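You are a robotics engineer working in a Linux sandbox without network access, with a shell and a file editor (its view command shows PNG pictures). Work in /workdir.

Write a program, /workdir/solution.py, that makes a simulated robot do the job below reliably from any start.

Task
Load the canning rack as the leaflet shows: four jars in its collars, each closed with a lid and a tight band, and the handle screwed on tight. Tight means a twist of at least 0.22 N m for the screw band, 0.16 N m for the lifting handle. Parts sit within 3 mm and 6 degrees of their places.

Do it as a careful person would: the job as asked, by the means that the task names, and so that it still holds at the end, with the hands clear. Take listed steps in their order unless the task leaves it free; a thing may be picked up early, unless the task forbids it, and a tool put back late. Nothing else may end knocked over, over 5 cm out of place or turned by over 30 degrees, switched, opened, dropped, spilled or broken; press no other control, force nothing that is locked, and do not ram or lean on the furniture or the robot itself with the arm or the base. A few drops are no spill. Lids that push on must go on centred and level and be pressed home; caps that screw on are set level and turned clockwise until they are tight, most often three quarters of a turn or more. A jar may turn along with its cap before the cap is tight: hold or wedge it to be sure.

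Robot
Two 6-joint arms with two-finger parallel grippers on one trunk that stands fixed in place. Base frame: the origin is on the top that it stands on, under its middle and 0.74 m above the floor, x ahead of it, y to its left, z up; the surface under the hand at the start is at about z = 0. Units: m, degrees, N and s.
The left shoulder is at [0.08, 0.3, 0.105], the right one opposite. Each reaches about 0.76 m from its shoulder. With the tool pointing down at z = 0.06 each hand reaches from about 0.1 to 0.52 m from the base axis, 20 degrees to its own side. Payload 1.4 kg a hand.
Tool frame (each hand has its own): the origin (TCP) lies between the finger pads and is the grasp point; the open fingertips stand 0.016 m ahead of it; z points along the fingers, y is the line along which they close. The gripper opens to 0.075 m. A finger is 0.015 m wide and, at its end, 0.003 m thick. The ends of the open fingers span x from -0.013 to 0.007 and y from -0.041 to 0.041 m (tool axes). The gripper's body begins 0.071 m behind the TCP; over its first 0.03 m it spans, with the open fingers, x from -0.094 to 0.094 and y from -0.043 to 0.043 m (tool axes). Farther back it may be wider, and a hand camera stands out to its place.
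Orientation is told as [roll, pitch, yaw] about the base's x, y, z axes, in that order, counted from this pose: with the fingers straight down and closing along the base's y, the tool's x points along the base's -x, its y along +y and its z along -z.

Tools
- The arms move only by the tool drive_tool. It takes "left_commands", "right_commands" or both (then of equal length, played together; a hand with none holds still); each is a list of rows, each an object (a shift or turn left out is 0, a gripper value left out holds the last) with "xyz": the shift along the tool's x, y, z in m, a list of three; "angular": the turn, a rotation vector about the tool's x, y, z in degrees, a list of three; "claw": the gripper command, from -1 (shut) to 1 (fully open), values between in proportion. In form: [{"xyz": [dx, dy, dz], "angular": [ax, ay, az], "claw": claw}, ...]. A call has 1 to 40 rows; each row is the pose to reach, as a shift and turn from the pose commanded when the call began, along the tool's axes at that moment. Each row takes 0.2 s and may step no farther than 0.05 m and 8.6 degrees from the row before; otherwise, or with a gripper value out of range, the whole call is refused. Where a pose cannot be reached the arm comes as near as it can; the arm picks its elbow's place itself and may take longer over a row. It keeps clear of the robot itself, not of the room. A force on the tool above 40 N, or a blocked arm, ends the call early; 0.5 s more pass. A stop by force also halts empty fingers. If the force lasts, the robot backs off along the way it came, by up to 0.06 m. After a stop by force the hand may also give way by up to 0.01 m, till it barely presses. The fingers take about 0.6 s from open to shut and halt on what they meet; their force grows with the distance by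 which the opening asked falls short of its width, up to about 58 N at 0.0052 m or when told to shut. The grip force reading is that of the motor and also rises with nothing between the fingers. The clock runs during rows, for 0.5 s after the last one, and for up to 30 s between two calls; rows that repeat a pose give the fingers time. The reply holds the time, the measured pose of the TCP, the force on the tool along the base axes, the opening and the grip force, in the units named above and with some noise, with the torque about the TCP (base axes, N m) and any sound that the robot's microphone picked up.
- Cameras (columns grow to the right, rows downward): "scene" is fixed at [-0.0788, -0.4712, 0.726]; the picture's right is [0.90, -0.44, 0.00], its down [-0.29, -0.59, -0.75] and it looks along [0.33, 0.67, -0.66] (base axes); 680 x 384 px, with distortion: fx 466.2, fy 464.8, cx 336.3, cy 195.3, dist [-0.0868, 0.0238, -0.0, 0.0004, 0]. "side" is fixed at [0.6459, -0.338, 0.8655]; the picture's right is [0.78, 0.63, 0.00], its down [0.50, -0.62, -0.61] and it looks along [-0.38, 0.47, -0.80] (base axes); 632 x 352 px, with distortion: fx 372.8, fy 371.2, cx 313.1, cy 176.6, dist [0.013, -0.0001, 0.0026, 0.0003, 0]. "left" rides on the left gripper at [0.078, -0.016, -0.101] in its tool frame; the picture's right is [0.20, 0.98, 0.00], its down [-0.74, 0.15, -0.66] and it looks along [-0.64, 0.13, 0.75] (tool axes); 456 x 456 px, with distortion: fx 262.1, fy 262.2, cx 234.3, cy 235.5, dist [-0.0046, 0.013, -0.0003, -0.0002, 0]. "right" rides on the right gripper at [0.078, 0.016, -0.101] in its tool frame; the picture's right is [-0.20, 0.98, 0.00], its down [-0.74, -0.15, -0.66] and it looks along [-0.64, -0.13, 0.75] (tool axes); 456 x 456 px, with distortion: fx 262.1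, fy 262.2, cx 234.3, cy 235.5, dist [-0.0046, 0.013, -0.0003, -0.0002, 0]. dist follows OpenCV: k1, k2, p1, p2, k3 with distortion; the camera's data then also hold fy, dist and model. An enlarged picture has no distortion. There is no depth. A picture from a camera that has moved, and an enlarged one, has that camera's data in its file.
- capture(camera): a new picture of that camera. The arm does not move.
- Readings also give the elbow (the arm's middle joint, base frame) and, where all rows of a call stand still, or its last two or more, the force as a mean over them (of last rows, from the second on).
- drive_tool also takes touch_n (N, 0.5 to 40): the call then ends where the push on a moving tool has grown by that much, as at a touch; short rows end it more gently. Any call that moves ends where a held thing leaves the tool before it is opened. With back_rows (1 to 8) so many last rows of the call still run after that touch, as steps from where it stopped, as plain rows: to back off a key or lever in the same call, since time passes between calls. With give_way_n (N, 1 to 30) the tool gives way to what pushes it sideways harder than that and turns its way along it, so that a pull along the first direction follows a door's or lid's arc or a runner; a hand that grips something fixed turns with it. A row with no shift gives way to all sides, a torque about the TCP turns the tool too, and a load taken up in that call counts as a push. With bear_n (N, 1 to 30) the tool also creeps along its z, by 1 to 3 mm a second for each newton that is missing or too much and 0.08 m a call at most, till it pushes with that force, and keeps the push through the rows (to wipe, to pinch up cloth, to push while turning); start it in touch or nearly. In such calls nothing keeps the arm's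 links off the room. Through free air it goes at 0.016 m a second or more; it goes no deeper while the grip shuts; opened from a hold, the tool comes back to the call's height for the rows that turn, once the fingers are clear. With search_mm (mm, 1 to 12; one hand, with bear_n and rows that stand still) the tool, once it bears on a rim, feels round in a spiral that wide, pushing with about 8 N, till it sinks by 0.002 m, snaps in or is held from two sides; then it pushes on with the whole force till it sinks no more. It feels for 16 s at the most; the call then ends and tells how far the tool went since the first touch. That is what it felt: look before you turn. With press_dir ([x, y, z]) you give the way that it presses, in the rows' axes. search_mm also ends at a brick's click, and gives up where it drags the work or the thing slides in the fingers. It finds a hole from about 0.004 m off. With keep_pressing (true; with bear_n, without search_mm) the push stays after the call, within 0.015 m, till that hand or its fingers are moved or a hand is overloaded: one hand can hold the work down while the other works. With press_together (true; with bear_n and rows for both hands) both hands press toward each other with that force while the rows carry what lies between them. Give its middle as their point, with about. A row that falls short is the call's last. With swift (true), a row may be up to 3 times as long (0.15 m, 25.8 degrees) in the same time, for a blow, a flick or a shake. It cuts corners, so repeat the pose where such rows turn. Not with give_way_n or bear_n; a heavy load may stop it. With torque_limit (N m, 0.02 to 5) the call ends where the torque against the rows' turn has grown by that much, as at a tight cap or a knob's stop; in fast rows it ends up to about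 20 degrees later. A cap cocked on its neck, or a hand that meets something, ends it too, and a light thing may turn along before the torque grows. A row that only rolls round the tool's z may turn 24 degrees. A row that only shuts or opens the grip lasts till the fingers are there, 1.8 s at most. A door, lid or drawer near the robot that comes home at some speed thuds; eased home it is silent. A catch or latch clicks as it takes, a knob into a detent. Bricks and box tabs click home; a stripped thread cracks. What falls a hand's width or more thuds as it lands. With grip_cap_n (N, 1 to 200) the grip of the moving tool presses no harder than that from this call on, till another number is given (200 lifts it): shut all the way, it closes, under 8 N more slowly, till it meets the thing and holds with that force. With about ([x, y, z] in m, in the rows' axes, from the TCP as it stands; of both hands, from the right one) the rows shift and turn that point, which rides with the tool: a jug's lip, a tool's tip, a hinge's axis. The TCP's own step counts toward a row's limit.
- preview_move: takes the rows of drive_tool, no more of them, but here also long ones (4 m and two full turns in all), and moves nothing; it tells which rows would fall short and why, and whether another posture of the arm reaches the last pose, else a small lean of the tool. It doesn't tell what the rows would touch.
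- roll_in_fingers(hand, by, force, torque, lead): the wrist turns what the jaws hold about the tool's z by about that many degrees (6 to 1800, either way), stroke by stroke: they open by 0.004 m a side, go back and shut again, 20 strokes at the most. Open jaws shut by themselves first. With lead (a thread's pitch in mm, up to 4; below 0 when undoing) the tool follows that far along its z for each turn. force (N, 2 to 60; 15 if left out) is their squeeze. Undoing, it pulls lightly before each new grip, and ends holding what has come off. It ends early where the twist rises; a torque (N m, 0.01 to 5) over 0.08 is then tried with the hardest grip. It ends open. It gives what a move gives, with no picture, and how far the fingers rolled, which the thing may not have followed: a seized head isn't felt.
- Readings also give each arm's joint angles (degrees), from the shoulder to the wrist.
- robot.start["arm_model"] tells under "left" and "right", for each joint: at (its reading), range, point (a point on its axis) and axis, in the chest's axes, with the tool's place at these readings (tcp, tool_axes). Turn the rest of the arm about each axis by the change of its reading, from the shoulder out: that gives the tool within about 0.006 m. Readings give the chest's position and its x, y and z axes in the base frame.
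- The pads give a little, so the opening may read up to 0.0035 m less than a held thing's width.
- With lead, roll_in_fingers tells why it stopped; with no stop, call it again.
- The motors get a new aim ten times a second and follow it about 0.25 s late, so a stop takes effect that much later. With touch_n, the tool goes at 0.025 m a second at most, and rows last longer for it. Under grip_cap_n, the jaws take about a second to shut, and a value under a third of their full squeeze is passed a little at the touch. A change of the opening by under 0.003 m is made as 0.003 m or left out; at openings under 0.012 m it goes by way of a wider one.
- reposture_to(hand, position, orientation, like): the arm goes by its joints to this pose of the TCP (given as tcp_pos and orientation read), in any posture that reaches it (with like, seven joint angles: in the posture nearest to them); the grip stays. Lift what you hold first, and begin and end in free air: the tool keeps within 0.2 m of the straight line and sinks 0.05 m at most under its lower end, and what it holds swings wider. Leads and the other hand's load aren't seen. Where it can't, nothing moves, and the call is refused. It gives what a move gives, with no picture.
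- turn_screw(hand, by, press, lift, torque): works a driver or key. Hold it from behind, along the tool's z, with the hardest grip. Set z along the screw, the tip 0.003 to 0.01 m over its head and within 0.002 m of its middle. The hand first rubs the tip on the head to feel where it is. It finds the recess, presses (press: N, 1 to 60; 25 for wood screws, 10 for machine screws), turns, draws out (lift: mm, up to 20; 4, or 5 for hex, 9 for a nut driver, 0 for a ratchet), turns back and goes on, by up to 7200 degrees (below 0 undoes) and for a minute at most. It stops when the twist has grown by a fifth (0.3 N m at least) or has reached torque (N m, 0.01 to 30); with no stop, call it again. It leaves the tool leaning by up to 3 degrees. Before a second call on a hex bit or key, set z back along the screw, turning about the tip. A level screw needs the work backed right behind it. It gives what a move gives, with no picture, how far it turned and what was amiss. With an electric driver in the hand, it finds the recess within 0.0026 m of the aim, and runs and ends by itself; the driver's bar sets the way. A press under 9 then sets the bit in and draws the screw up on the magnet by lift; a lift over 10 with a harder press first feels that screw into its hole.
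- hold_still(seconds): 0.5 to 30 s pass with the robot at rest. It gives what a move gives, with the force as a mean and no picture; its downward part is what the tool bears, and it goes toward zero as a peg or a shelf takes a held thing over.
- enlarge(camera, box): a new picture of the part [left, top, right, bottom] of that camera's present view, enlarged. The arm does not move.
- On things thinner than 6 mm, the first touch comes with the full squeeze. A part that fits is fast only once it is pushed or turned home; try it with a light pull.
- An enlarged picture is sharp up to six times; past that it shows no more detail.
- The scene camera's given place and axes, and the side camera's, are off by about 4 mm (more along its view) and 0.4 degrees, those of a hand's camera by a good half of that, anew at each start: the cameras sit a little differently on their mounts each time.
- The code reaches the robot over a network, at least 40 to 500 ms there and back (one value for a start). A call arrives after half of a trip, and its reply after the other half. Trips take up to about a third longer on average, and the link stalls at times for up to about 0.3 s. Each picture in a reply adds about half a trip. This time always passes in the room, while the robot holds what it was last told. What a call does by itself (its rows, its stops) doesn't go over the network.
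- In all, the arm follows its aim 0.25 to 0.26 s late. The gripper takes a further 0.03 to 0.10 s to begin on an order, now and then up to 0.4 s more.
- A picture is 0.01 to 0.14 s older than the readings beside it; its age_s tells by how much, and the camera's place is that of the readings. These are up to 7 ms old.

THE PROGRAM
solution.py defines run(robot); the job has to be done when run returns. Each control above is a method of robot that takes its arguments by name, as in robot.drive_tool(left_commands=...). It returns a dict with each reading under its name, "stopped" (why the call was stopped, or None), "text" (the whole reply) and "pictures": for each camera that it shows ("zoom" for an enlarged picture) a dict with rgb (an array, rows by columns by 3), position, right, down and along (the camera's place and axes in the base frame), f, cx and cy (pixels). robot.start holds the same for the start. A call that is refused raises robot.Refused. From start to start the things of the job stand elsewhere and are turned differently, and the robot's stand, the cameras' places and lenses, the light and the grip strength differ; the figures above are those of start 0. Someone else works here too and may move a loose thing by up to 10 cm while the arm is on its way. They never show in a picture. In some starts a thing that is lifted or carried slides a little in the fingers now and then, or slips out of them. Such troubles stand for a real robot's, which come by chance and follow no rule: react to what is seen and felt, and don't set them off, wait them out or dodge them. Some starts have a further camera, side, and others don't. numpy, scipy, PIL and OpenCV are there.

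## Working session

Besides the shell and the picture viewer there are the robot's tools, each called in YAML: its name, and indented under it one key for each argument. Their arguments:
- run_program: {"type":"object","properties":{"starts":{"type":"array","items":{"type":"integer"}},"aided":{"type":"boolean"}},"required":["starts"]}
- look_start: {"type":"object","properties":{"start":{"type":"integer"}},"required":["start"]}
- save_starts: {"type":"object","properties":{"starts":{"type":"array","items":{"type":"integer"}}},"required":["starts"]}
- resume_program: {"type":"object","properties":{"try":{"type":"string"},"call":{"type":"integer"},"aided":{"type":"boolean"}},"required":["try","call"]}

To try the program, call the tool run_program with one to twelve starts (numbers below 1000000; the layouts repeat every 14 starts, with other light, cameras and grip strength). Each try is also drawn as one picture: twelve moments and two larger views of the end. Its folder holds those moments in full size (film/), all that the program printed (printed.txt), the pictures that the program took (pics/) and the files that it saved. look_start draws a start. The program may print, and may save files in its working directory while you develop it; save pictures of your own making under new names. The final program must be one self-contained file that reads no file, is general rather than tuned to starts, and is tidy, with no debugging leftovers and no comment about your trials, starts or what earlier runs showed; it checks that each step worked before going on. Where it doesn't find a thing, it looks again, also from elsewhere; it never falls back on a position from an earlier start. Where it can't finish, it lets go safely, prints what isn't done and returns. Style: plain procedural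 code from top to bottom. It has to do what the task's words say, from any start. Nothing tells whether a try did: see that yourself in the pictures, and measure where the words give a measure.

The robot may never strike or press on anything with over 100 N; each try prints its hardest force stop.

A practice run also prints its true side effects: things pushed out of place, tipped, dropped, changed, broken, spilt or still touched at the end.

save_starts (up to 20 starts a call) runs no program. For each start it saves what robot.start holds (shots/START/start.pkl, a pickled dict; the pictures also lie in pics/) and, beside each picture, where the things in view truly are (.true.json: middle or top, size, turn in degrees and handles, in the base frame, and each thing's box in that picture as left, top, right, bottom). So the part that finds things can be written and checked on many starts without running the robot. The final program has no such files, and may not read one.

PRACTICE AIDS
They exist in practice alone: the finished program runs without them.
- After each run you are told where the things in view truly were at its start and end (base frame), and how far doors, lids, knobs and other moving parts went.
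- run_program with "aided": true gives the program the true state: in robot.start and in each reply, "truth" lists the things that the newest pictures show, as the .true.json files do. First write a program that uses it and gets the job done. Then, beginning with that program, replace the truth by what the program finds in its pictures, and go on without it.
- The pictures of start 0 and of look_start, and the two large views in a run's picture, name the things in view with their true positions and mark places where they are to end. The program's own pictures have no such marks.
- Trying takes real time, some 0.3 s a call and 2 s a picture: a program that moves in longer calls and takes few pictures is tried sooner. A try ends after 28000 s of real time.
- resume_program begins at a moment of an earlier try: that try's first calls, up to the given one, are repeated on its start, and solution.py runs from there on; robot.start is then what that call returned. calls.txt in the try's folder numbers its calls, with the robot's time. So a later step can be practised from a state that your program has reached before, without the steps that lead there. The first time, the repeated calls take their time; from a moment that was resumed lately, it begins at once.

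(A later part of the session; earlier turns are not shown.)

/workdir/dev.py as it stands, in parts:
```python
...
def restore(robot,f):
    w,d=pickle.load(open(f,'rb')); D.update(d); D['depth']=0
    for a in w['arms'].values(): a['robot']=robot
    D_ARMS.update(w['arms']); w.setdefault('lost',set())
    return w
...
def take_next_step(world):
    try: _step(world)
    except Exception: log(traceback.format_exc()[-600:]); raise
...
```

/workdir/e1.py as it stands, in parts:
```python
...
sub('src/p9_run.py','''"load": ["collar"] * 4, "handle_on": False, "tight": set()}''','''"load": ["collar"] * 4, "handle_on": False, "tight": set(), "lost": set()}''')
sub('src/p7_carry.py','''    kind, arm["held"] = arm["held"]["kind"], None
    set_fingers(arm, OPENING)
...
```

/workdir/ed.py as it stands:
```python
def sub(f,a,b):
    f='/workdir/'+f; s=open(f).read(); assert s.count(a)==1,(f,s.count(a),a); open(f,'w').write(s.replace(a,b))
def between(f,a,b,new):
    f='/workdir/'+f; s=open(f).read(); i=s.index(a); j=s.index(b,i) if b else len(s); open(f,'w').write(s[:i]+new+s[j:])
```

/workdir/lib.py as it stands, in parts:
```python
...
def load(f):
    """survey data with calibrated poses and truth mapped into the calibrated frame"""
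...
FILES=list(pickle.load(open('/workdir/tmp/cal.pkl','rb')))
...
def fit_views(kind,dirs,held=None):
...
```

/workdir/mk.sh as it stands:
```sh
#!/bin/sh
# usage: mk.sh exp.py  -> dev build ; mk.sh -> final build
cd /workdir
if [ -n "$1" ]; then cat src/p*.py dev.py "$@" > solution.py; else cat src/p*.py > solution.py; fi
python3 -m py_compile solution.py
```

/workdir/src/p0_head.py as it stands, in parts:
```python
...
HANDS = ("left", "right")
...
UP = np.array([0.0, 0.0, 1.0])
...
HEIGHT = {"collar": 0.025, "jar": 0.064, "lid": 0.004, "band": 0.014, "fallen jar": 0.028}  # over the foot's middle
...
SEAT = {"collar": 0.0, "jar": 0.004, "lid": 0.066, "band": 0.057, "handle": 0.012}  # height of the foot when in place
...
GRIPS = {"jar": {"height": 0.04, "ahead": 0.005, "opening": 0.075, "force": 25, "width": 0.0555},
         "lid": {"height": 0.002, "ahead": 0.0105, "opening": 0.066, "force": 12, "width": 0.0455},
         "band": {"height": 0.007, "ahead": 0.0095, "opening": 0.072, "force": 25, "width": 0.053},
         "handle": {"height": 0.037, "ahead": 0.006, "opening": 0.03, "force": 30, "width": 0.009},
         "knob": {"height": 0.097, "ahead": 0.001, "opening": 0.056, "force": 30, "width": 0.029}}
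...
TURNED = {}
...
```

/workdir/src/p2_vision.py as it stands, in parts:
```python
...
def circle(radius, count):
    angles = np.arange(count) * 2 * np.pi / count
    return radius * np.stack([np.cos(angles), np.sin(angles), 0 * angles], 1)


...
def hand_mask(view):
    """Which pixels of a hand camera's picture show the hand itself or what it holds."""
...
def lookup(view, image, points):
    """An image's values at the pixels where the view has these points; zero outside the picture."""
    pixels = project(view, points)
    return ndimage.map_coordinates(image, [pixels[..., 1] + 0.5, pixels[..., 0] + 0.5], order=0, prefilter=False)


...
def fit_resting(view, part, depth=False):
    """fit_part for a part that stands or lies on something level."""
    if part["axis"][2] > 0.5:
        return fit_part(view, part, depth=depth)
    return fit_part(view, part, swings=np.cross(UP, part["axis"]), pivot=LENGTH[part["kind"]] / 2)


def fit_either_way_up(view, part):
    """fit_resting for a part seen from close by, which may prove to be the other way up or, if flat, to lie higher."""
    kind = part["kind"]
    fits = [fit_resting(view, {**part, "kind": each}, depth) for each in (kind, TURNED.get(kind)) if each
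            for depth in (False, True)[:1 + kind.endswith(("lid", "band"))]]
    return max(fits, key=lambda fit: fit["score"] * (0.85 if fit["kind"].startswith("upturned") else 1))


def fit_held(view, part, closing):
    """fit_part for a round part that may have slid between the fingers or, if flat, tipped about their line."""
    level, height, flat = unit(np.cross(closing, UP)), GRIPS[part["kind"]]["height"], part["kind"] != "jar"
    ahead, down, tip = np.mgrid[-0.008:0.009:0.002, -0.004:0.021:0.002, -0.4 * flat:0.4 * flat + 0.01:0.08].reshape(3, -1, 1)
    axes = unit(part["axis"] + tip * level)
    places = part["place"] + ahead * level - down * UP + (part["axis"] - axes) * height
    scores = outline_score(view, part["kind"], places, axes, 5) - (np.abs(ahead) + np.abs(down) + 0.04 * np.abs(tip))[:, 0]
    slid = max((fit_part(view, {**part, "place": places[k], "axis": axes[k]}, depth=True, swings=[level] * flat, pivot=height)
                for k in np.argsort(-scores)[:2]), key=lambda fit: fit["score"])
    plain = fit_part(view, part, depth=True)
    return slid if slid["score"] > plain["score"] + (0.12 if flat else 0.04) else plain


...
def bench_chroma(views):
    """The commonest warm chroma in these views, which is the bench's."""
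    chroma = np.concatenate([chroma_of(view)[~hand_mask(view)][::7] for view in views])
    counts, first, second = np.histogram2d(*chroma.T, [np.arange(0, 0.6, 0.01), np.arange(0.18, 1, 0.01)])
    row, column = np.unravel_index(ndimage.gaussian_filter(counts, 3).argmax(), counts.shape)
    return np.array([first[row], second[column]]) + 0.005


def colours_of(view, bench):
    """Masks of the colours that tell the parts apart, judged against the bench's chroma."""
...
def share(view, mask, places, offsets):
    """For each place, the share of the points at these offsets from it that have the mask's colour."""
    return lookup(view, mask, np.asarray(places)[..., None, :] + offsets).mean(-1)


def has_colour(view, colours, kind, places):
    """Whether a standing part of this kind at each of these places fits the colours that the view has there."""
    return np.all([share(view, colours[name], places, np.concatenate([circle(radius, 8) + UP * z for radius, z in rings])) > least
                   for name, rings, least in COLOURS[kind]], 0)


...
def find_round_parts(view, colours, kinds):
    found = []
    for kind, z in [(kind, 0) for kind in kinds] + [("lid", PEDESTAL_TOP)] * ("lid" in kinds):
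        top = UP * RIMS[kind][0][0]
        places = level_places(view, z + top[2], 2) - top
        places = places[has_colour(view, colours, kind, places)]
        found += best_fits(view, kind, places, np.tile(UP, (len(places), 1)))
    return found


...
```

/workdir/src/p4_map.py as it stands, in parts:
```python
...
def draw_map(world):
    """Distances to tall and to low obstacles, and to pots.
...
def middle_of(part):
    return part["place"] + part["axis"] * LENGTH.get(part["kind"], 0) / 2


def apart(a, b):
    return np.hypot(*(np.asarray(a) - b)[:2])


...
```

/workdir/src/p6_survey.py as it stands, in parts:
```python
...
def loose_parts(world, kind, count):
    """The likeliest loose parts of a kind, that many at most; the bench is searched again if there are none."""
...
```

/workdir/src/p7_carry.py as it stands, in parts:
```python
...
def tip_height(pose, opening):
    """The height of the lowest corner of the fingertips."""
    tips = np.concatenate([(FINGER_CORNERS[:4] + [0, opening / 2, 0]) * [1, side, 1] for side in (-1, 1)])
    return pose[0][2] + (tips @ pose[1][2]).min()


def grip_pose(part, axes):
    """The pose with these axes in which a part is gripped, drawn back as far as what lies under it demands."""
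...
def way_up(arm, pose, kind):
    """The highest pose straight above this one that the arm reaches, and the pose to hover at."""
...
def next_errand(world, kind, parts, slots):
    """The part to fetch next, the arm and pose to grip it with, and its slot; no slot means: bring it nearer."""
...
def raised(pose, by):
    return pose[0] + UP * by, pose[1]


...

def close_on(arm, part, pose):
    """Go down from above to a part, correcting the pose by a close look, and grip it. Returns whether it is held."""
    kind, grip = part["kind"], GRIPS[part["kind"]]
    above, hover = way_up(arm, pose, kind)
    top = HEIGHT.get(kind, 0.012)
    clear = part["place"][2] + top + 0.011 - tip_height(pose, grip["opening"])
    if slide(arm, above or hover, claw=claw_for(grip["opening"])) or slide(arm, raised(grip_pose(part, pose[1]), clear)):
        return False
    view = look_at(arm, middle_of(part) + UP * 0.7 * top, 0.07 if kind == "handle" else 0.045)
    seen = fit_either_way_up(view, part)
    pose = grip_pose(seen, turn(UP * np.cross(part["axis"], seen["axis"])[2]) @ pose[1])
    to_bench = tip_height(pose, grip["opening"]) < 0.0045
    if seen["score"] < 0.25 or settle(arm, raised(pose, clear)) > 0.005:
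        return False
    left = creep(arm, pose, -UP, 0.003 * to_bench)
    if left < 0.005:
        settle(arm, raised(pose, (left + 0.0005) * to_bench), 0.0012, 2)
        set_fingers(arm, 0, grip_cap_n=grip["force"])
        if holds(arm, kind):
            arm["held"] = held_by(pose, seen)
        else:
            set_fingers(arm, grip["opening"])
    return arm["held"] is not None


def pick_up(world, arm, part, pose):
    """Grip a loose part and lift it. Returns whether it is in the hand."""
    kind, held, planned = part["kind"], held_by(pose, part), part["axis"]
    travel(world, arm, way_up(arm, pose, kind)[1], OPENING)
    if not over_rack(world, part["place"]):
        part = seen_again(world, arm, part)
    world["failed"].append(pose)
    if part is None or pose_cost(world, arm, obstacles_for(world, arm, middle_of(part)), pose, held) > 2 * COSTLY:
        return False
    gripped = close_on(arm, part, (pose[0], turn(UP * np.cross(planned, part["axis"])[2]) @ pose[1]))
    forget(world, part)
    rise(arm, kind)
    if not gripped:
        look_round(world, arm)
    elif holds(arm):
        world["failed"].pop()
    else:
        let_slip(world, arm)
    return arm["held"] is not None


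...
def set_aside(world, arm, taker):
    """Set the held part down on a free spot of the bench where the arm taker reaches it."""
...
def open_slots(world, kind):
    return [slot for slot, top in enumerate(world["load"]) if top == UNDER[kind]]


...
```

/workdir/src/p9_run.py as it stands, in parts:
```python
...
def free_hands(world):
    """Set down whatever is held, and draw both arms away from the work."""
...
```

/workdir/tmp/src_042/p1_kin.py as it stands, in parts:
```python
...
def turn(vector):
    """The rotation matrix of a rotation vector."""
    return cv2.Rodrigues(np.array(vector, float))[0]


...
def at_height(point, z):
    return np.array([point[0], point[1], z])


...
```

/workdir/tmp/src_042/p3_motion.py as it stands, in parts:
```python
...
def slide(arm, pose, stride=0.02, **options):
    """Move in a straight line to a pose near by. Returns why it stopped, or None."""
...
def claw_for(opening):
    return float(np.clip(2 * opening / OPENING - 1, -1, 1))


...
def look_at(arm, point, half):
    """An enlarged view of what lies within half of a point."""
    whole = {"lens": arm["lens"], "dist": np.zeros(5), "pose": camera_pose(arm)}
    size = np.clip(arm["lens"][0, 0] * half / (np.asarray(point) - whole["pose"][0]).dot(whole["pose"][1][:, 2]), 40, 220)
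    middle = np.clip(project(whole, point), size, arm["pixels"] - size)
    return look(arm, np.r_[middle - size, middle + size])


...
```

View /workdir/tmp/a.png

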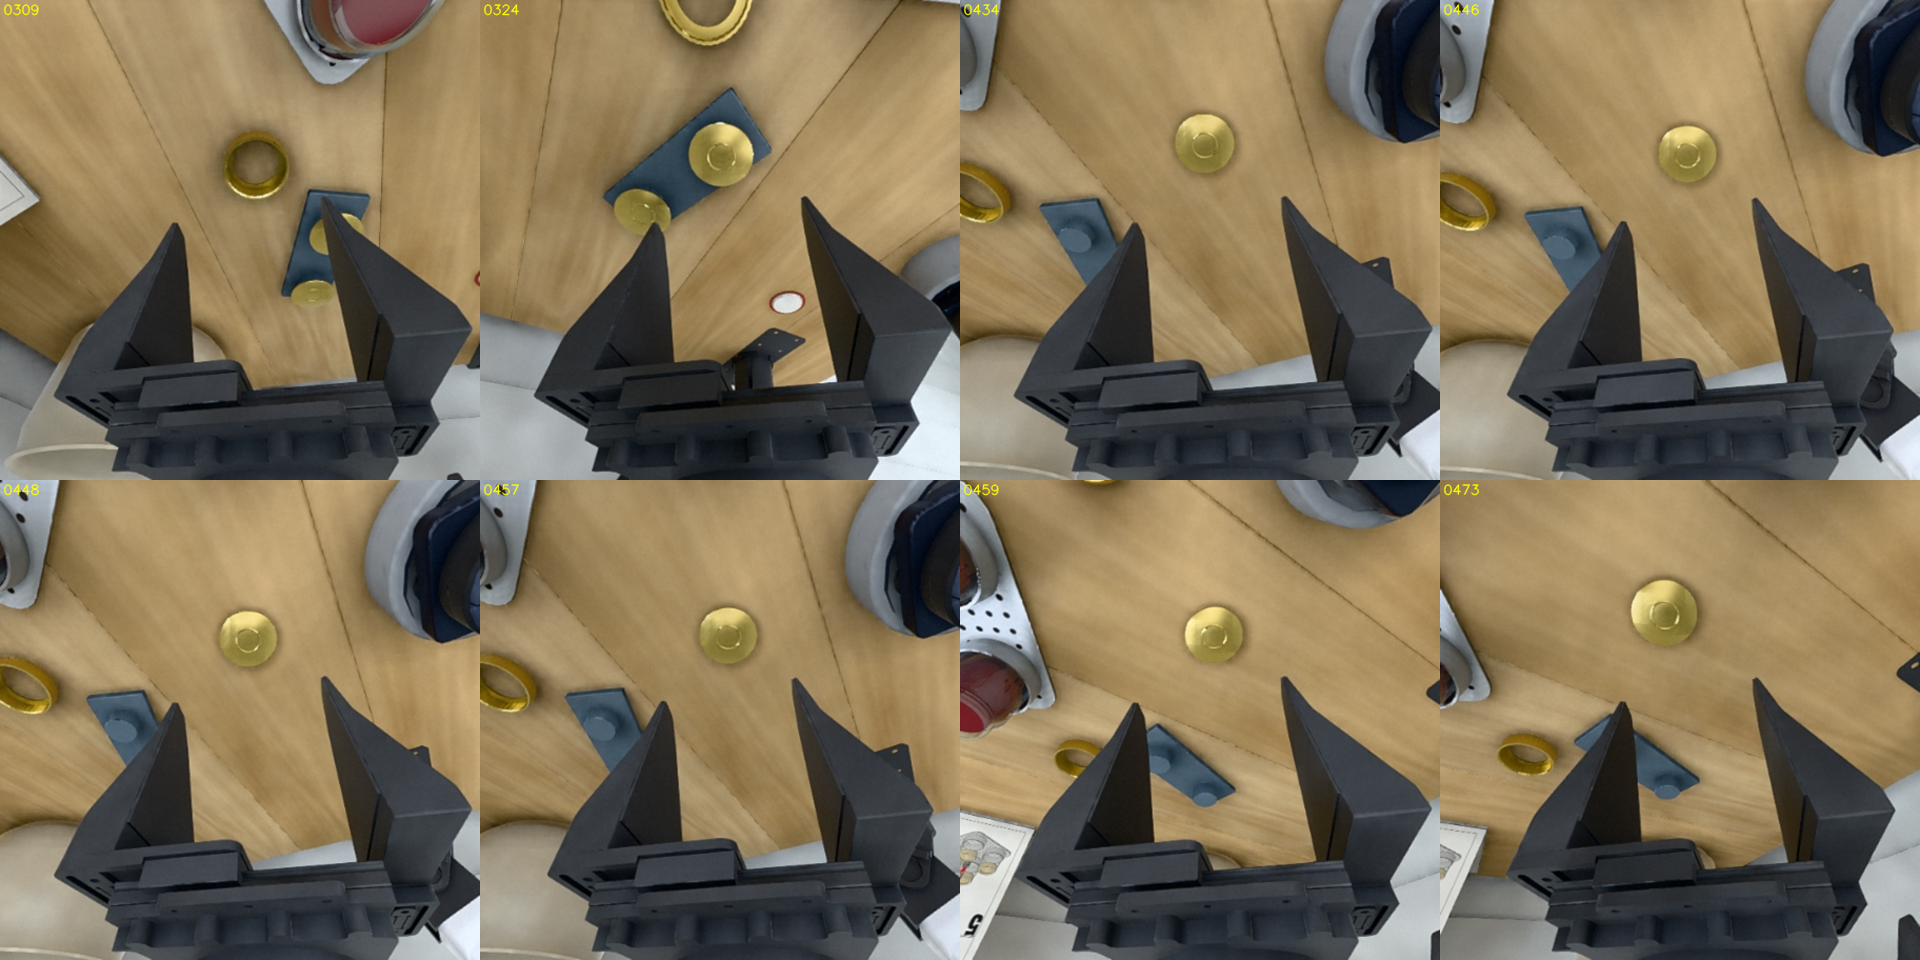

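```bash
cd /workdir && cat > t91.py <<'EOF'
from lib import *
from multiprocessing import Pool
def job(f):
    D=load(f); B={h:bench_chroma([v for v in D['views'] if v['hand']==h]) for h in HANDS}; out=[]
    T=[t for v in D['views']+D['close'] for t in v['truth'] if t['name']=='sealing lid']
    for i,v in enumerate(D['views']+D['close']):
        if v.get('zoom'): continue
        c=colours_of(v,B[v['hand']])
        for t in v['truth']:
            if t['name']!='sealing lid': continue
            p=at_height(t['c'],0.003); d=p-v['pose'][0]
            if np.linalg.norm(d)>0.36 or not lookup(v,~hand_mask(v),p+circle(.038,24)).all(): continue
            out.append((round(float(share(v,c['wood'],p,circle(0.038,24))),2),round(float(np.linalg.norm(d)),2)))
    return f,sorted(out)[::-1][:6],len(out)
if __name__=='__main__':
    for r in Pool(2).map(job,FILES): print(r)
EOF
python3 t91.py
```

```text
('/workdir/runs/028_start107/survey.pkl', [(0.67, 0.31), (0.67, 0.27), (0.67, 0.27), (0.67, 0.22), (0.67, 0.21), (0.62, 0.3)], 16)
('/workdir/runs/028_start110/survey.pkl', [(0.67, 0.21), (0.62, 0.27), (0.62, 0.27), (0.62, 0.27), (0.62, 0.22), (0.62, 0.21)], 12)
('/workdir/runs/029_start112/survey.pkl', [(0.67, 0.21), (0.62, 0.22), (0.62, 0.21), (0.58, 0.3), (0.58, 0.21), (0.54, 0.25)], 12)
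('/workdir/runs/029_start113/survey.pkl', [(0.67, 0.22), (0.58, 0.22), (0.5, 0.31), (0.5, 0.31), (0.5, 0.21), (0.5, 0.21)], 12)
('/workdir/runs/029_start115/survey.pkl', [(0.67, 0.27), (0.67, 0.21), (0.67, 0.21), (0.62, 0.29), (0.62, 0.21), (0.58, 0.21)], 11)
('/workdir/runs/029_start116/survey.pkl', [(0.71, 0.21), (0.67, 0.26), (0.67, 0.22), (0.67, 0.21), (0.67, 0.21), (0.67, 0.21)], 13)
('/workdir/runs/029_start118/survey.pkl', [(0.71, 0.21), (0.62, 0.28), (0.62, 0.22), (0.62, 0.22), (0.62, 0.21), (0.58, 0.21)], 12)
('/workdir/runs/029_start119/survey.pkl', [(0.62, 0.21), (0.58, 0.21), (0.54, 0.29), (0.5, 0.22), (0.46, 0.34), (0.46, 0.32)], 12)
('/workdir/runs/029_start120/survey.pkl', [(0.62, 0.32), (0.58, 0.29), (0.58, 0.22), (0.58, 0.21), (0.54, 0.29), (0.5, 0.22)], 11)
('/workdir/runs/029_start123/survey.pkl', [(0.62, 0.27), (0.62, 0.24), (0.62, 0.21), (0.58, 0.27), (0.58, 0.21), (0.58, 0.21)], 9)
('/workdir/runs/029_start125/survey.pkl', [(0.62, 0.28), (0.62, 0.27), (0.62, 0.23), (0.62, 0.22), (0.62, 0.21), (0.62, 0.21)], 14)
```

```bash
cd /workdir && cat > e3.py <<'EOF'
from ed import *
between('src/p2_vision.py','def fit_either_way_up','def fit_held','''def fit_closely(view, part):
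    """fit_resting for a part seen from close by, which may prove to be the other way up or, if flat, on another level."""
    kind, eye = part["kind"], view["pose"][0]
    fits = [fit_resting(view, {**part, "kind": each}, depth) for each in (kind, TURNED.get(kind)) if each
            for depth in (False, True)[:1 + kind.endswith(("lid", "band"))]]
    if kind == "lid":
        sight = fits[1]["place"] - eye
        fits.append(fit_resting(view, {**part, "place": eye - sight * eye[2] / sight[2]}))
    return max(fits, key=lambda fit: fit["score"] * (1 if fit["kind"] in SEAT else 0.85))


''')
sub('src/p2_vision.py','''        places = places[has_colour(view, colours, kind, places)]
''','''        places = places[has_colour(view, colours, kind, places)]
        if z:  # a pedestal's foot shows beside the lid
            places = places[share(view, colours["wood"], places - UP * z, circle(0.038, 24)) < 0.85]
''')
between('src/p7_carry.py','def close_on','    to_bench = ','''def pose_and_clearance(part, axes):
    """The pose that grips a part, and how far above that the fingertips are clear of the part."""
    pose = grip_pose(part, axes)
    top = part["place"][2] + HEIGHT.get(part["kind"], 0.012)
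    return pose, top + 0.011 - tip_height(pose, GRIPS[part["kind"]]["opening"])


def close_on(arm, part, axes):
    """Go down from above to a part, correcting the pose by a close look, and grip it. Returns whether it is held."""
    kind, grip = part["kind"], GRIPS[part["kind"]]
    pose, clear = pose_and_clearance(part, axes)
    above, hover = way_up(arm, pose, kind)
    if slide(arm, above or hover, claw=claw_for(grip["opening"])) or slide(arm, raised(pose, clear)):
        return False
    view = look_at(arm, middle_of(part) + UP * 0.7 * HEIGHT.get(kind, 0.012), 0.07 if kind == "handle" else 0.045)
    seen = fit_closely(view, part)
    pose, clear = pose_and_clearance(seen, turn(UP * np.cross(part["axis"], seen["axis"])[2]) @ axes)
''')
sub('src/p7_carry.py','''close_on(arm, part, (pose[0], turn(UP * np.cross(planned, part["axis"])[2]) @ pose[1]))''','''close_on(arm, part, turn(UP * np.cross(planned, part["axis"])[2]) @ pose[1])''')
EOF
python3 e3.py && cat > t92.py <<'EOF'
from lib import *
seen=set()
for d in ['044_start38','042_start31','042_start28']:
  for v in fit_views('lid',[d],False):
    g=v['guess']
    if g['place'][2]>0.03 or v['held'] is not None or v['name'] in seen: continue
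    seen.add(v['name']); p=fit_closely(v,g)
    print(v['name'],(g['place']*1000).round(),p['kind'],(p['place']*1000).round(1),round(p['score'],2),((p['place']+UP*.002-v['it']['c'])*1000).round(1))
EOF
python3 t92.py
```

```text
start38:402 [119. 147.   0.] upturned lid [116.7 147.5  -0.7] 0.79 [-2.2 -0.9 -0.7]
start31:212 [280. 537.  24.] lid [280.1 538.   24.5] 0.72 [-0.1 -0.8  0.5]
start31:238 [294. 620.  24.] lid [293.8 620.2  24.4] 0.77 [ 0.7 -0.7  0.4]
start31:262 [292. -32.  24.] lid [291.8 -32.   23.9] 0.79 [-0.4  0.1 -0.1]
start31:310 [ 277. -113.   24.] lid [ 276.6 -113.1   24.6] 0.73 [0.4 1.2 0.6]
start31:352 [320. 146.   0.] lid [320.3 141.1  -6. ] 0.26 [ 2.4 -5.1 -9. ]
start31:389 [319. 147.   0.] lid [320.4 142.2  -5.5] 0.24 [ 2.5 -4.  -8.5]
start31:420 [320. 147.   0.] lid [319.1 146.8   2.9] 0.51 [ 1.1  0.6 -0.1]
start28:202 [ 270. -185.   24.] lid [ 270.2 -184.1   24.1] 0.75 [-7.1  0.2  0.1]
start28:226 [216. 525.  24.] lid [216.6 525.3  24.2] 0.75 [-1.7 -0.4  0.2]
start28:254 [215. 441.  24.] lid [214.7 440.9  24.5] 0.76 [-0.6 -0.7  0.5]
start28:280 [ 279. -101.   24.] lid [ 279.9 -100.4   23.5] 0.74 [ 2.6 -0.1 -0.5]
```

```bash
cd /workdir && cat > t92.py <<'EOF'
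from lib import *
for f in sorted(glob.glob('runs/044_start38/views/*_fit.pkl')):
    v=pickle.load(open(f,'rb'))
    if v['part']['kind']!='upturned lid': continue
    v['rgb']=v['rgb'].astype(np.float32); g={**v['guess'],'kind':'lid'}; p=fit_closely(v,g)
    c=min((v['T'][0]+v['T'][1]@np.array(t['centre']) for t in v['truth'] if t['name']=='sealing lid'),key=lambda c:apart(c,p['place']))
    print(f[-12:-8],(g['place']*1000).round(),p['kind'],(p['place']*1000).round(1),round(p['score'],2),((p['place']+UP*.002-c)*1000).round(1))
EOF
python3 t92.py; cat > exp.py <<'EOF'
def main(robot):
    w=restore(robot,'/workdir/runs/042_start38/ckpt/107.pkl'); draw_map(w); D['notes']=True
    w['lost']={'jar'}
    while 'collar' in w['load'] and D['t']<900: take_next_step(w)
    # a lid set down on the bench
    part,arm,pose,slot=next_errand(w,'lid',loose_parts(w,'lid',4),open_slots(w,'lid'))
    if pick_up(w,arm,part,pose): set_aside(w,arm,arm)
    while 'jar' in w['load'] and D['t']<1300: take_next_step(w)
    free_hands(w)
EOF
./mk.sh exp.py
```

```text
0312 [350. -65.  24.] lid [350.9 -65.1  20.2] 0.53 [ 53.  -80.5  -3.8]
0327 [297.  14.  24.] lid [297.5  13.6  24.2] 0.74 [-0.4 -1.8  0.2]
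0352 [ 292. -650.   24.] lid [ 292.2 -651.2   22.7] 0.79 [ 0.3  0.4 -1.3]
0378 [328.  91.  24.] lid [329.4  91.6  24.6] 0.73 [ 0.5 -1.8  0.6]
0437 [147.  -8.  24.] lid [151.2   0.6   0. ] 0.77 [-0.7  0.2  0. ]
0451 [146. -10.  24.] lid [151.2  -0.1   0. ] 0.75 [-0.8 -0.5  0. ]
0462 [152.  -1.  -0.] lid [151.7  -0.5  -0.9] 0.79 [-0.3 -0.9 -0.9]
0478 [153. -12.  24.] lid [153.5  -2.6   0. ] 0.76 [ 0.5 -1.   0. ]
0493 [154. -13.  24.] lid [153.7  -2.    0. ] 0.71 [ 0.8 -0.4  0. ]
0506 [154.  -3.  -0.] lid [152.4  -1.7  -0.9] 0.77 [-0.5 -0.1 -0.9]
0517 [145.  -6.  24.] lid [153.2  -1.5   0. ] 0.83 [0.3 0.1 0. ]
0529 [147.   3.  24.] lid [152.5  -2.    0. ] 0.77 [-0.4 -0.4  0. ]
0542 [147.  -2.  24.] lid [152.3  -2.9   0. ] 0.75 [-0.6 -1.3  0. ]
0557 [151.  -4.  -0.] lid [153.4  -2.4  -0.2] 0.77 [ 0.5 -0.8 -0.2]
0578 [174.  -7.  24.] lid [170.4   0.5   0. ] 0.7 [ 0.5 -1.9  0. ]
0591 [170.   1.  -0.] lid [169.3   1.7   0. ] 0.75 [-0.6 -0.7  0. ]
0607 [170.   1.  -0.] lid [168.    2.3  -0.9] 0.8 [-0.9 -0.1 -0.9]
0623 [165.  -9.  24.] lid [169.9   0.1   0. ] 0.8 [-1.1 -0.3  0. ]
0637 [164.  -2.  24.] lid [168.7  -1.    0. ] 0.76 [-2.2 -1.4  0. ]
0650 [345. -63.  24.] lid [345.9 -62.4  20.4] 0.57 [ 34.  167.2 -45.6]
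0668 [174.  -9.  24.] lid [171.2  -1.1   0. ] 0.71 [ 0.3 -1.5  0. ]
0682 [171.  -1.  -0.] lid [169.1  -0.1  -1. ] 0.74 [-1.8 -0.5 -1. ]
0698 [178.  -6.  24.] lid [171.1  -1.5   0. ] 0.72 [ 0.1 -1.9  0. ]
0709 [181.  -7.  24.] lid [170.   -0.8   0. ] 0.75 [-1.  -1.2  0. ]
0723 [171.  -2.  -0.] lid [169.6  -0.2  -0.9] 0.77 [-1.4 -0.6 -0.9]
0739 [170.  -1.  -0.] lid [170.7  -0.7  -1. ] 0.76 [ 0.8 -1.1 -1. ]
0755 [170.  -2.  -0.] lid [169.4  -0.4  -0.4] 0.87 [-0.5 -0.8 -0.4]
```

resume_program:
  try: "042_start38"
  call: 107
  aided: true

```text
start 38: the program ran to its end; ended at 1022 s after 360 calls; force stops 0; side effects: none; picture: runs/045_start38/film.png
truly, at the start (base frame, m): canning rack middle [0.246, -0.21, 0.012], turned -154.0 degrees; currant jelly jar middle [0.448, -0.111, 0.032], turned -121.0 degrees; sealing lid middle [0.323, 0.091, 0.026], turned -112.0 degrees; currant jelly jar middle [0.167, 0.043, 0.032], turned 127.0 degrees; sealing lid middle [0.292, 0.013, 0.026], turned -112.0 degrees; currant jelly jar middle [0.308, -0.469, 0.032], turned 15.0 degrees; sealing lid middle [0.294, -0.571, 0.026], turned -95.0 degrees; currant jelly jar middle [0.205, -0.776, 0.032], turned 83.0 degrees; sealing lid middle [0.286, -0.654, 0.026], turned -95.0 degrees; lifting handle middle [0.283, -0.756, 0.012], turned -111.0 degrees; screw band middle [0.076, -0.121, 0.007], turned -116.0 degrees; screw band middle [0.433, -0.312, 0.007], turned -27.0 degrees; screw band middle [0.131, -0.555, 0.007], turned 111.0 degrees; screw band middle [0.521, -0.59, 0.007], turned 15.0 degrees; handle stand middle [0.44, -0.465, 0.011], turned -90.0 degrees; stoneware crock middle [0.585, 0.2, 0.076], turned -90.0 degrees
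truly, at the end (base frame, m): canning rack middle [0.246, -0.21, 0.012], turned -154.0 degrees; currant jelly jar middle [0.224, -0.271, 0.036], turned 146.0 degrees; sealing lid middle [0.226, -0.218, 0.019], turned -163.0 degrees; currant jelly jar middle [0.267, -0.149, 0.036], turned 96.0 degrees; sealing lid middle [0.184, -0.19, 0.068], turned 157.0 degrees; currant jelly jar middle [0.184, -0.189, 0.036], turned -53.0 degrees; sealing lid middle [0.266, -0.149, 0.068], turned -19.0 degrees; currant jelly jar middle [0.307, -0.232, 0.036], turned -83.0 degrees; sealing lid middle [0.306, -0.232, 0.068], turned -136.0 degrees; lifting handle middle [0.283, -0.756, 0.012], turned -111.0 degrees; screw band middle [0.076, -0.121, 0.007], turned -116.0 degrees; screw band middle [0.433, -0.312, 0.007], turned -27.0 degrees; screw band middle [0.131, -0.555, 0.007], turned 111.0 degrees; screw band middle [0.521, -0.59, 0.007], turned 15.0 degrees; lid stand middle [0.29, -0.612, 0.012], turned -95.0 degrees; lid stand middle [0.307, 0.052, 0.012], turned -112.0 degrees
EXC RuntimeError('no further lid was found')
```

```bash
cd /workdir; grep -vE "fit upturned|held|track_rack" runs/045_start38/log.txt | cut -c1-200 | sed -n '1,200p'
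```

```text
[ 107  232.5] CKPT 107 ['collar', 'collar', 'collar', 'collar']
[ 107  232.5] errand jar [ 389.8 -344.7    0. ] r [ 389.8 -344.7   45. ] q [-13.  22.  97.  64.   2.  59.] lean 0 slot 1 cpu 5.9
[ 112  247.5]   fit jar@[ 386.5 -344.7   -0. ] sc 0.36 err [ 0.6 -1.1 -0. ] tilt 180 yaw -82.0 moved [ 1.  -2.5  0. ]
[ 115  256.3] pick_up True r [ 386.8 -342.8  133.9] q [-13.  19.  81.  83.   2.  60.] lean 0 F [-3.0, 0.1, -4.1] M [0.04, 0.02, 0.05] w 0.0549 g 21.7
[ 115  256.3]   meeting ('r [295.8 -95.8 260.8] q [ 11. -26. 134.  -3. -62.  21.] lean 85', 'l [305.  -71.6 257. ] q [-39.   1. 131. -56.  66.  47.] lean 95') cpu 0.9
[ 119  270.9]   fit jar@[ 292.4 -118.6  259.5] sc 0.43 ax [0.265, 0.959, -0.1] err [-0.1 -3.3  0.3] tilt 96 yaw -9.0 moved [ 0.9 -4.3  0.3]
[ 127  286.4] hand_over True l [307.3 -76.2 250.2] q [-39.   3. 131. -59.  66.  46.] lean 95 F [-0.1, 0.0, -0.1] M [0.0, -0.09, 0.02] w 0.0549 g 23.9
[ 127  286.4] CKPT 127 ['collar', 'collar', 'collar', 'collar']
[ 127  286.4] set_aside
[ 130  298.6]   lower to l [192.6 -68.5  45. ] q [-77.  30.  84.  65.   1.  73.] lean 0
[ 136  308.8]   left -0.8 l [193.1 -68.   44.2] q [-77.  30.  84.  65.   1.  73.] lean 0 F [-0.8, -1.1, 0.6] M [0.04, 0.07, 0.03] w 0.0549 g 24.2
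[ 139  313.1] CKPT 139 ['collar', 'collar', 'collar', 'collar']
[ 139  313.1] errand jar [189.2 -68.5   0. ] r [189.2 -68.5  45. ] q [ 58.  12. 111.  61.   2.  14.] lean 0 slot 1 cpu 5.9
[ 145  337.6]   fit jar@[189.5 -69.    0. ] sc 0.66 err [-1.4 -0.4  0. ] tilt 0 yaw -50.0 moved [-0.6  1.4  0. ]
[ 153  353.5] pick_up True r [191.2 -69.  132.6] q [57.  9. 94. 80.  2. 14.] lean 0 F [-0.1, 0.2, -3.3] M [0.02, 0.0, 0.0] w 0.0554 g 21.9
[ 156  356.2]   fit collar@[ 189.9 -187.9    0. ] sc 0.64 moved [0.9 0.3 0. ]
[ 158  359.7]     fit jar@[ 192.2 -184.8   88.4] sc 0.44 err [ 0.3 -1.3 -1.6] tilt 0 yaw -53.0 moved [-0.6 -0.7  0.8]
[ 158  359.7]     fit jar@[ 192.1 -184.9   88.5] sc 0.45 err [ 0.2 -1.3 -1.5] tilt 0 yaw -53.0 moved [ 0.8  0.6 -1.1]
[ 158  359.7]     fit jar@[ 192.1 -184.9   88.5] sc 0.45 err [ 0.2 -1.3 -1.5] tilt 0 yaw -53.0 moved [ 0.8  0.6 -1.1]
[ 159  362.3]   lower to r [ 189.1 -188.5   50.1] q [ 40.  -8. 130.  62.   2.  -0.] lean 0
[ 165  372.8]   left -1.2 r [ 190.1 -188.4   48.9] q [ 40.  -8. 130.  61.   2.  -0.] lean 0 F [2.3, 2.9, 1.2] M [-0.04, 0.07, -0.01] w 0.0554 g 22.0
[ 168  376.8]     fit jar@[ 189.6 -188.2    4. ] sc 0.49 err [-0.4 -1.6  0. ] tilt 0 yaw -53.0 moved [-0.3 -0.3  0. ]
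[ 168  376.8]   sits True
[ 168  376.8] put_in_slot True
[ 168  376.8] CKPT 168 ['collar', 'jar', 'collar', 'collar']
[ 168  376.8] errand jar [173.1  44.5   0. ] r [173.1  44.5  45. ] q [ 78.  25.  93.  65.   1. -73.] lean 0 slot 0 cpu 4.7
[ 173  392.4]   fit jar@[169.3  40.2   0. ] sc 0.03 err [-2.6 56.8  0. ] tilt 0 yaw 129.0 moved [-3.4 -3.7  0. ]
[ 175  395.2] pick_up False r [172.4  40.4 133.9] q [ 77.  22.  76.  85.   1. -74.] lean 0 F [0.7, 2.9, 0.0] M [-0.01, -0.02, 0.04] w 0.075 g 0.1
[ 175  395.2] CKPT 175 ['collar', 'jar', 'collar', 'collar']
[ 175  395.2] errand jar [171.3 -18.9   0. ] r [171.3 -18.9  45. ] q [ 67.  19. 101.  63.   1.   0.] lean 0 slot 0 cpu 4.1
[ 180  410.4]   fit jar@[170.7 -17.6   0. ] sc 0.71 err [-1.2 -1.   0. ] tilt 0 yaw 129.0 moved [-0.6  1.1  0. ]
[ 187  425.2] pick_up True r [172.  -16.7 131.7] q [67. 18. 83. 83.  2.  0.] lean 0 F [-0.1, 1.1, -2.3] M [0.0, -0.01, -0.02] w 0.0553 g 22.6
[ 190  428.3]   fit collar@[ 271.8 -146.8    0. ] sc 0.57 moved [ 0.9 -0.6  0. ]
[ 192  432.2]     fit jar@[ 271.2 -150.3   90.1] sc 0.42 err [-0.7  0.4 -0.9] tilt 0 yaw 96.0 moved [-0.6 -0.7  0.8]
[ 192  432.2]     fit jar@[ 271.3 -150.3   90.1] sc 0.43 err [-0.6  0.4 -0.9] tilt 0 yaw 96.0 moved [ 1.1  0.5 -1.3]
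[ 192  432.2]     fit jar@[ 271.3 -150.3   90.1] sc 0.43 err [-0.6  0.4 -0.9] tilt 0 yaw 96.0 moved [ 1.1  0.5 -1.3]
[ 193  434.9]   lower to r [ 270.7 -147.3   50.3] q [ 35.  11. 110.  62.   2.   1.] lean 0
[ 198  444.0]   left -0.9 r [ 271.5 -146.8   49.3] q [ 35.  11. 111.  61.   2.   1.] lean 0 F [2.1, 0.5, 1.6] M [-0.05, 0.1, 0.01] w 0.0553 g 22.8
[ 201  448.0]     fit jar@[ 271.4 -147.     4. ] sc 0.59 err [-1.6 -0.4  0. ] tilt 0 yaw 96.0 moved [ 0.6 -0.2  0. ]
[ 201  448.0]   sits True
[ 201  448.0] put_in_slot True
[ 201  448.0] CKPT 201 ['jar', 'jar', 'collar', 'collar']
[ 201  448.0] errand jar [ 213.1 -772.6    0. ] r [ 212.2 -772.5   44.9] q [-79.  49.  56.  76.  -7. 106.] lean 10 slot 3 cpu 2.5
[ 206  465.1]   fit jar@[ 215.1 -772.8    0. ] sc 0.50 err [4.2 0.8 0. ] tilt 0 yaw 83.0 moved [ 1.8 -0.8  0. ]
[ 215  482.7] pick_up True r [ 186.7 -710.6  132.2] q [-81.  31.  65.  85.  -7. 105.] lean 10 F [1.2, -2.9, -1.8] M [-0.02, 0.01, -0.05] w 0.0553 g 22.6
[ 218  489.2]   fit collar@[ 312.6 -228.8    0. ] sc 0.29 moved [0.3 3.1 0. ]
[ 220  492.8]     fit jar@[ 341.4 -291.5   86.8] sc 0.55 ax [-0.048, 0.039, 0.998] err [-2.1  1.3 -0.3] tilt 4 yaw -127.0 moved [ 0.2 -0.3 -0.8]
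[ 220  492.8]     fit jar@[ 341.3 -291.5   86.9] sc 0.55 ax [-0.048, 0.039, 0.998] err [-2.1  1.4 -0.1] tilt 4 yaw -127.0 moved [ 0.1 -0.3  1.3]
[ 220  492.8]     fit jar@[ 341.3 -291.5   86.8] sc 0.55 ax [-0.048, 0.039, 0.998] err [-2.1  1.3 -0.2] tilt 4 yaw -127.0 moved [ 1.8 -1.4 -2.8]
[ 221  496.6]   lower to r [ 311.4 -229.    51.8] q [ 16.  21. 100.  73.   2.   1.] lean 10
[ 226  505.4]   left 1.3 r [ 310.  -230.1   53.1] q [ 16.  20. 101.  73.   2.   1.] lean 10 F [1.1, 0.8, 0.7] M [-0.07, 0.05, -0.01] w 0.0549 g 22.5
[ 229  509.2]     fit jar@[ 310.2 -229.2    4. ] sc 0.55 err [-2.7 -0.6  0. ] tilt 0 yaw -83.0 moved [ 0.6 -0.4  0. ]
[ 229  509.2]   sits True
[ 229  509.2] put_in_slot True
[ 229  509.2] CKPT 229 ['jar', 'jar', 'collar', 'jar']
[ 229  509.2] errand jar [ 453.8 -108.7    0. ] r [ 453.8 -108.7   45. ] q [ 31.  40.  68.  74.   2. -89.] lean 0 slot 2 cpu 1.3
[ 234  523.8]   fit jar@[ 453.5 -109.3    0. ] sc 0.70 err [-0.5 -0.7  0. ] tilt 0 yaw -121.0 moved [ 1.1 -0.6  0. ]
[ 240  537.3] pick_up True r [ 382.8 -143.3  131. ] q [ 32.  21.  79.  84.   2. -89.] lean 0 F [2.4, 1.4, -1.4] M [-0.03, -0.06, 0.03] w 0.0554 g 22.3
[ 243  541.5]   fit collar@[ 229.1 -269.8    0. ] sc 0.53 moved [0.5 1.7 0. ]
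[ 245  545.4]     fit jar@[ 227.7 -270.    88.2] sc 0.47 err [-0.3 -0.4 -0.8] tilt 1 yaw 145.0 moved [-1.7 -0.9  2.6]
[ 245  545.4]     fit jar@[ 227.8 -270.    88. ] sc 0.48 err [-0.2 -0.4 -1. ] tilt 1 yaw 145.0 moved [ 0.2  0.  -1.5]
[ 245  545.4]     fit jar@[ 227.8 -270.    88. ] sc 0.48 err [-0.2 -0.4 -1. ] tilt 1 yaw 145.0 moved [ 0.2  0.  -1.5]
[ 246  548.1]   lower to r [ 228.9 -269.8   50.5] q [ 13.  -8. 130.  62.   2. -12.] lean 0
[ 249  554.4]   left -1.3 r [ 229.8 -268.7   49.3] q [ 14.  -8. 130.  61.   2. -12.] lean 0 F [-1.4, -0.3, 1.5] M [-0.02, 0.02, 0.01] w 0.0553 g 21.8
[ 252  558.3]     fit jar@[ 228.4 -270.1    4. ] sc 0.55 err [-1.5 -1.5  0. ] tilt 0 yaw 146.0 moved [0.3 0.7 0. ]
[ 252  558.3]   sits True
[ 252  558.3] put_in_slot True
[ 252  558.3] CKPT 252 ['jar', 'jar', 'jar', 'jar']
[ 252  558.3] errand lid [ 301.6 -567.2   24. ] r [ 301.6 -567.2   36.5] q [-47.  32.  83.  67.   2.   2.] lean 0 slot 1 cpu 5.6
[ 257  574.0]   fit lid@[ 301.1 -567.    24. ] sc 0.74 err [ 1.2  1.6 -0. ] tilt 0 yaw -95.0 moved [ 0.3 -0.4  0. ]
[ 257  574.0]   fit lid@[ 301.3 -567.2   23.6] sc 0.75 err [ 1.3  1.4 -0.4] tilt 0 yaw -95.0 moved [ 0.4 -0.6 -0.4]
[ 257  574.0]   fit lid@[ 305.7 -582.5    0. ] sc 0.16 err [  5.8 -13.9 -24. ] tilt 0 yaw -95.0 moved [-2.9 -3.2  0. ]
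[ 262  584.9] pick_up True r [ 299.2 -563.4  115.7] q [-46.  30.  68.  84.   2.   2.] lean 0 F [0.4, -1.4, -0.4] M [0.01, -0.02, -0.03] w 0.0459 g 14.4
[ 262  584.9] set_aside
[ 264  592.8]   lower to r [180.  -25.   12.5] q [ 66.  21. 106.  56.   1.   0.] lean 0
[ 268  600.4]   left 3.8 r [179.9 -25.5  16.3] q [ 66.  21. 105.  57.   2.   0.] lean 0 F [-0.9, 0.0, 1.2] M [0.01, 0.01, -0.03] w 0.0459 g 14.3
[ 271  604.4] CKPT 271 ['jar', 'jar', 'jar', 'jar']
[ 271  604.4] errand lid [180.7 -26.5  -0. ] r [180.7 -26.5  16. ] q [ 65.  21. 106.  57.   1.   0.] lean 0 slot 0 cpu 6.1
[ 276  619.3]   fit lid@[179.5 -24.9  -0. ] sc 0.79 err [-0.4 -0.3 -0. ] tilt 0 yaw 19.0 moved [-0.1  0.8  0. ]
[ 276  619.3]   fit lid@[179.6 -24.8  -0.2] sc 0.79 err [-0.3 -0.2 -0.2] tilt 0 yaw 19.0 moved [-0.1  0.9 -0.2]
[ 276  619.3]   fit lid@[179.5 -25.    0. ] sc 0.79 err [-0.4 -0.4  0. ] tilt 0 yaw 19.0 moved [ 0.  -0.1  0. ]
[ 280  629.6] pick_up True r [178.7 -24.1 117.2] q [66. 17. 87. 79.  2.  0.] lean 0 F [-0.6, -0.3, -1.2] M [0.02, 0.02, -0.01] w 0.0461 g 7.7
[ 283  632.7]   fit jar@[ 271.9 -147.3    4. ] sc 0.55 err [-1.  -0.7  0. ] tilt 0 yaw 96.0 moved [0.1 0.3 0. ]
[ 285  636.5]     fit lid@[ 271.  -147.4  104. ] sc 0.50 ax [-0.044, -0.038, 0.998] err [ 0.9  1.1 -2. ] tilt 0 yaw -11.0 moved [-0.7 -0.8  1.3]
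[ 285  636.5]     fit lid@[ 269.7 -148.2  106.1] sc 0.53 ax [-0.015, -0.017, 1.0] err [-0.3  0.4  0.1] tilt 0 yaw -11.0 moved [-0.3 -0.3  1.3]
[ 285  636.5]     fit lid@[ 269.  -148.5  107.1] sc 0.53 err [-0.9  0.1  1.1] tilt 0 yaw -11.0 moved [-0.9 -0.6  0.3]
[ 286  639.4]   lower to r [ 272.8 -146.7   81.7] q [ 35.  10. 104.  69.   2.   0.] lean 0
[ 293  651.3]   left 2.8 r [ 272.5 -147.1   84.5] q [ 35.  10. 104.  70.   2.   0.] lean 0 F [-0.3, -0.2, 0.6] M [0.02, -0.01, -0.01] w 0.0454 g 11.3
[ 296  654.8]     fit lid@[ 271.3 -147.2   65.4] sc 0.80 err [-0.6 -0.6 -0.6] tilt 0 yaw -19.0 moved [ 0.5  0.1 -0.6]
[ 296  654.8]   sits True
[ 296  654.8] put_in_slot True
[ 296  654.8] CKPT 296 ['lid', 'jar', 'jar', 'jar']
[ 296  654.8] errand lid [294.8  17.1  24. ] r [294.8  17.1  36.5] q [ 59.  33.  83.  67.   2. -74.] lean 0 slot 1 cpu 4.5
[ 301  670.0]   fit lid@[297.7  14.1  24. ] sc 0.71 err [-0.3 -1.3 -0. ] tilt 0 yaw -112.0 moved [1.1 0.3 0. ]
[ 301  670.0]   fit lid@[297.8  13.9  24.4] sc 0.73 err [-0.1 -1.5  0.4] tilt 0 yaw -112.0 moved [1.3 0.  0.4]
[ 301  670.0]   fit lid@[293.2  24.1   0. ] sc 0.18 err [ -4.7   8.7 -24. ] tilt 0 yaw -112.0 moved [ 3.3 -2.8  0. ]
[ 307  682.1] pick_up True r [294.7  10.1 116.3] q [ 58.  30.  69.  84.   2. -74.] lean 0 F [1.5, 2.6, 0.3] M [-0.01, -0.03, -0.06] w 0.0459 g 15.7
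[ 310  686.1]   fit jar@[ 190.1 -187.6    4. ] sc 0.56 err [ 0.2 -1.   0. ] tilt 0 yaw -53.0 moved [ 0.5 -0.3  0. ]
[ 312  690.0]     fit lid@[ 190.5 -186.5  105.8] sc 0.45 err [-0.5 -0.9 -0.2] tilt 1 yaw 156.0 moved [-0.8 -0.8  1.8]
[ 312  690.0]     fit lid@[ 191.1 -186.1  104.7] sc 0.46 ax [-0.019, -0.015, 1.0] err [ 0.1 -0.5 -1.3] tilt 1 yaw 156.0 moved [ 1.4  1.  -1.3]
[ 312  690.0]     fit lid@[ 190.1 -186.7  106.3] sc 0.46 err [-0.8 -1.1  0.3] tilt 1 yaw 156.0 moved [0.4 0.4 0.3]
[ 313  692.7]   lower to r [ 189.7 -187.9   78.2] q [ 40. -10. 125.  68.   2.  -0.] lean 0
[ 317  699.2]   left 5.9 r [ 188.9 -188.8   84. ] q [ 40. -10. 124.  70.   2.  -0.] lean 0 F [-2.3, -2.3, -2.2] M [0.01, -0.03, 0.03] w 0.0459 g 16.4
[ 320  702.6]     fit lid@[ 189.4 -187.8   65.8] sc 0.79 err [-0.6 -0.2 -0.2] tilt 0 yaw 157.0 moved [ 0.3 -0.2 -0.2]
[ 320  702.6]   sits True
[ 320  702.6] put_in_slot True
[ 320  702.6] CKPT 320 ['lid', 'lid', 'jar', 'jar']
[ 320  702.6] errand lid [ 294.3 -651.6   24. ] r [ 294.3 -651.6   36.5] q [ -49.   33.   82.   68.    2. -104.] lean 0 slot 3 cpu 2.3
[ 325  715.6]   fit lid@[ 291.5 -651.7   24. ] sc 0.71 err [-0.4 -0.1 -0. ] tilt 0 yaw -95.0 moved [ 0.7 -0.1  0. ]
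[ 325  715.6]   fit lid@[ 291.9 -651.4   23. ] sc 0.78 err [-0.   0.3 -1. ] tilt 0 yaw -95.0 moved [ 1.1  0.3 -1. ]
[ 325  715.6]   fit lid@[ 298.8 -640.2    0. ] sc 0.19 err [  6.9  11.4 -24. ] tilt 0 yaw -95.0 moved [-3.6  1.3  0. ]
[ 329  724.9] pick_up True r [ 288.3 -644.5  116.3] q [ -49.   30.   69.   84.    2. -104.] lean 0 F [2.4, -2.3, 0.6] M [0.02, 0.01, -0.02] w 0.0456 g 15.6
[ 332  730.3]   fit jar@[ 311.4 -228.7    4. ] sc 0.53 err [-1.6 -0.1  0. ] tilt 0 yaw -83.0 moved [0.2 0.7 0. ]
[ 334  734.2]     fit lid@[ 312.3 -230.6  102.1] sc 0.48 err [ 0.3 -1.   0.1] tilt 1 yaw -136.0 moved [ 1.2  0.1 -1.5]
[ 334  734.2]     fit lid@[ 316.1 -231.    96.7] sc 0.43 ax [-0.086, -0.023, 0.996] err [ 4.  -1.4 -5.3] tilt 1 yaw -136.0 moved [ 0.9 -1.3 -0.9]
[ 334  734.2]     fit lid@[ 311.6 -230.7  103.1] sc 0.49 err [-0.4 -1.   1.1] tilt 1 yaw -136.0 moved [ 0.4  0.1 -0.5]
[ 335  737.3]   lower to r [ 310.9 -228.8   79. ] q [ 16.  10. 105.  69.   2.   1.] lean 0
[ 339  743.8]   left 5.4 r [ 311.3 -229.3   84.4] q [ 16.  10. 104.  70.   2.   1.] lean 0 F [-0.8, -1.0, -0.4] M [0.0, 0.0, 0.05] w 0.0456 g 15.8
[ 342  747.3]     fit lid@[ 311.9 -230.3   65.8] sc 0.78 err [-0.1 -0.7 -0.2] tilt 0 yaw -136.0 moved [ 0.5  0.4 -0.2]
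[ 342  747.3]   sits True
[ 342  747.3] put_in_slot True
[ 342  747.3] CKPT 342 ['lid', 'lid', 'jar', 'lid']
[ 342  747.3] errand lid [325.5  94.5  24. ] r [325.5  94.5  36.5] q [  61.   47.   59.   77.    2. -107.] lean 0 slot 2 cpu 1.5
[ 347  760.6]   fit lid@[328.   91.5  24. ] sc 0.74 err [-0.9 -1.9 -0. ] tilt 0 yaw -112.0 moved [0.1 0.3 0. ]
[ 347  760.6]   fit lid@[328.1  91.5  24.1] sc 0.74 err [-0.8 -1.9  0.1] tilt 0 yaw -112.0 moved [0.2 0.3 0.1]
[ 347  760.6]   fit lid@[318.1  95.1   0. ] sc 0.21 err [-10.8   1.7 -24. ] tilt 0 yaw -112.0 moved [ 3.9 -2.1  0. ]
[ 351  770.2] pick_up True r [296.2  43.1 117.2] q [  61.   30.   68.   84.    2. -107.] lean 0 F [2.4, 4.9, 1.5] M [0.01, -0.05, 0.0] w 0.0452 g 15.5
[ 352  775.6]   let_slip r [ 243.1 -196.2  124.2] q [ 29.  -2. 107.  78.   2.   1.] lean 0 F [2.0, 1.0, 0.7] M [0.01, 0.06, 0.05] w 0.0342 g 0.0
[ 355  779.6]     find_rack_again
[ 357  783.6]     rack [ 250.9 -209.3    0. ]
[ 357  783.6] put_in_slot False
[ 357  783.6] SEARCH lid
[ 467 1021.4] Traceback (most recent call last):
  File "solution.py", line 2298, in take_next_step
    try: _step(world)
         ~~~~~^^^^^^^
  File "solution.py", line 2135, in take_next_step
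    fill_slot(world, kind)
    ~~~~~~~~~^^^^^^^^^^^^^
  File "solution.py", line 1730, in fill_slot
    raise RuntimeError(f"no further {kind} was found")
RuntimeError: no further lid was found

[ 467 1021.4] Traceback (most recent call last):
  File "solution.py", line 2307, in run
    try: main(Spy(robot))
         ~~~~^^^^^^^^^^^^
  File "solution.py", line 2318, in main
    while 'jar' in w['load'] and D['t']<1300: take_next_step(w)
                                              ~~~~~~~~~~~~~~^^^
  File "solution.py", line 2298, in take_next_step
    try: _step(world)
         ~~~~~^^^^^^^
  File "solution.py", line 2135, in take_next_step
    fill_slot(world, kind)
    ~~~~~~~~~^^^^^^^^^^^^^
  File "solution.py", line 1730, in fill_slot
    raise RuntimeError(f"no further {kind} was found")
RuntimeError: no further lid was found

[ 467 1021.4] END
```

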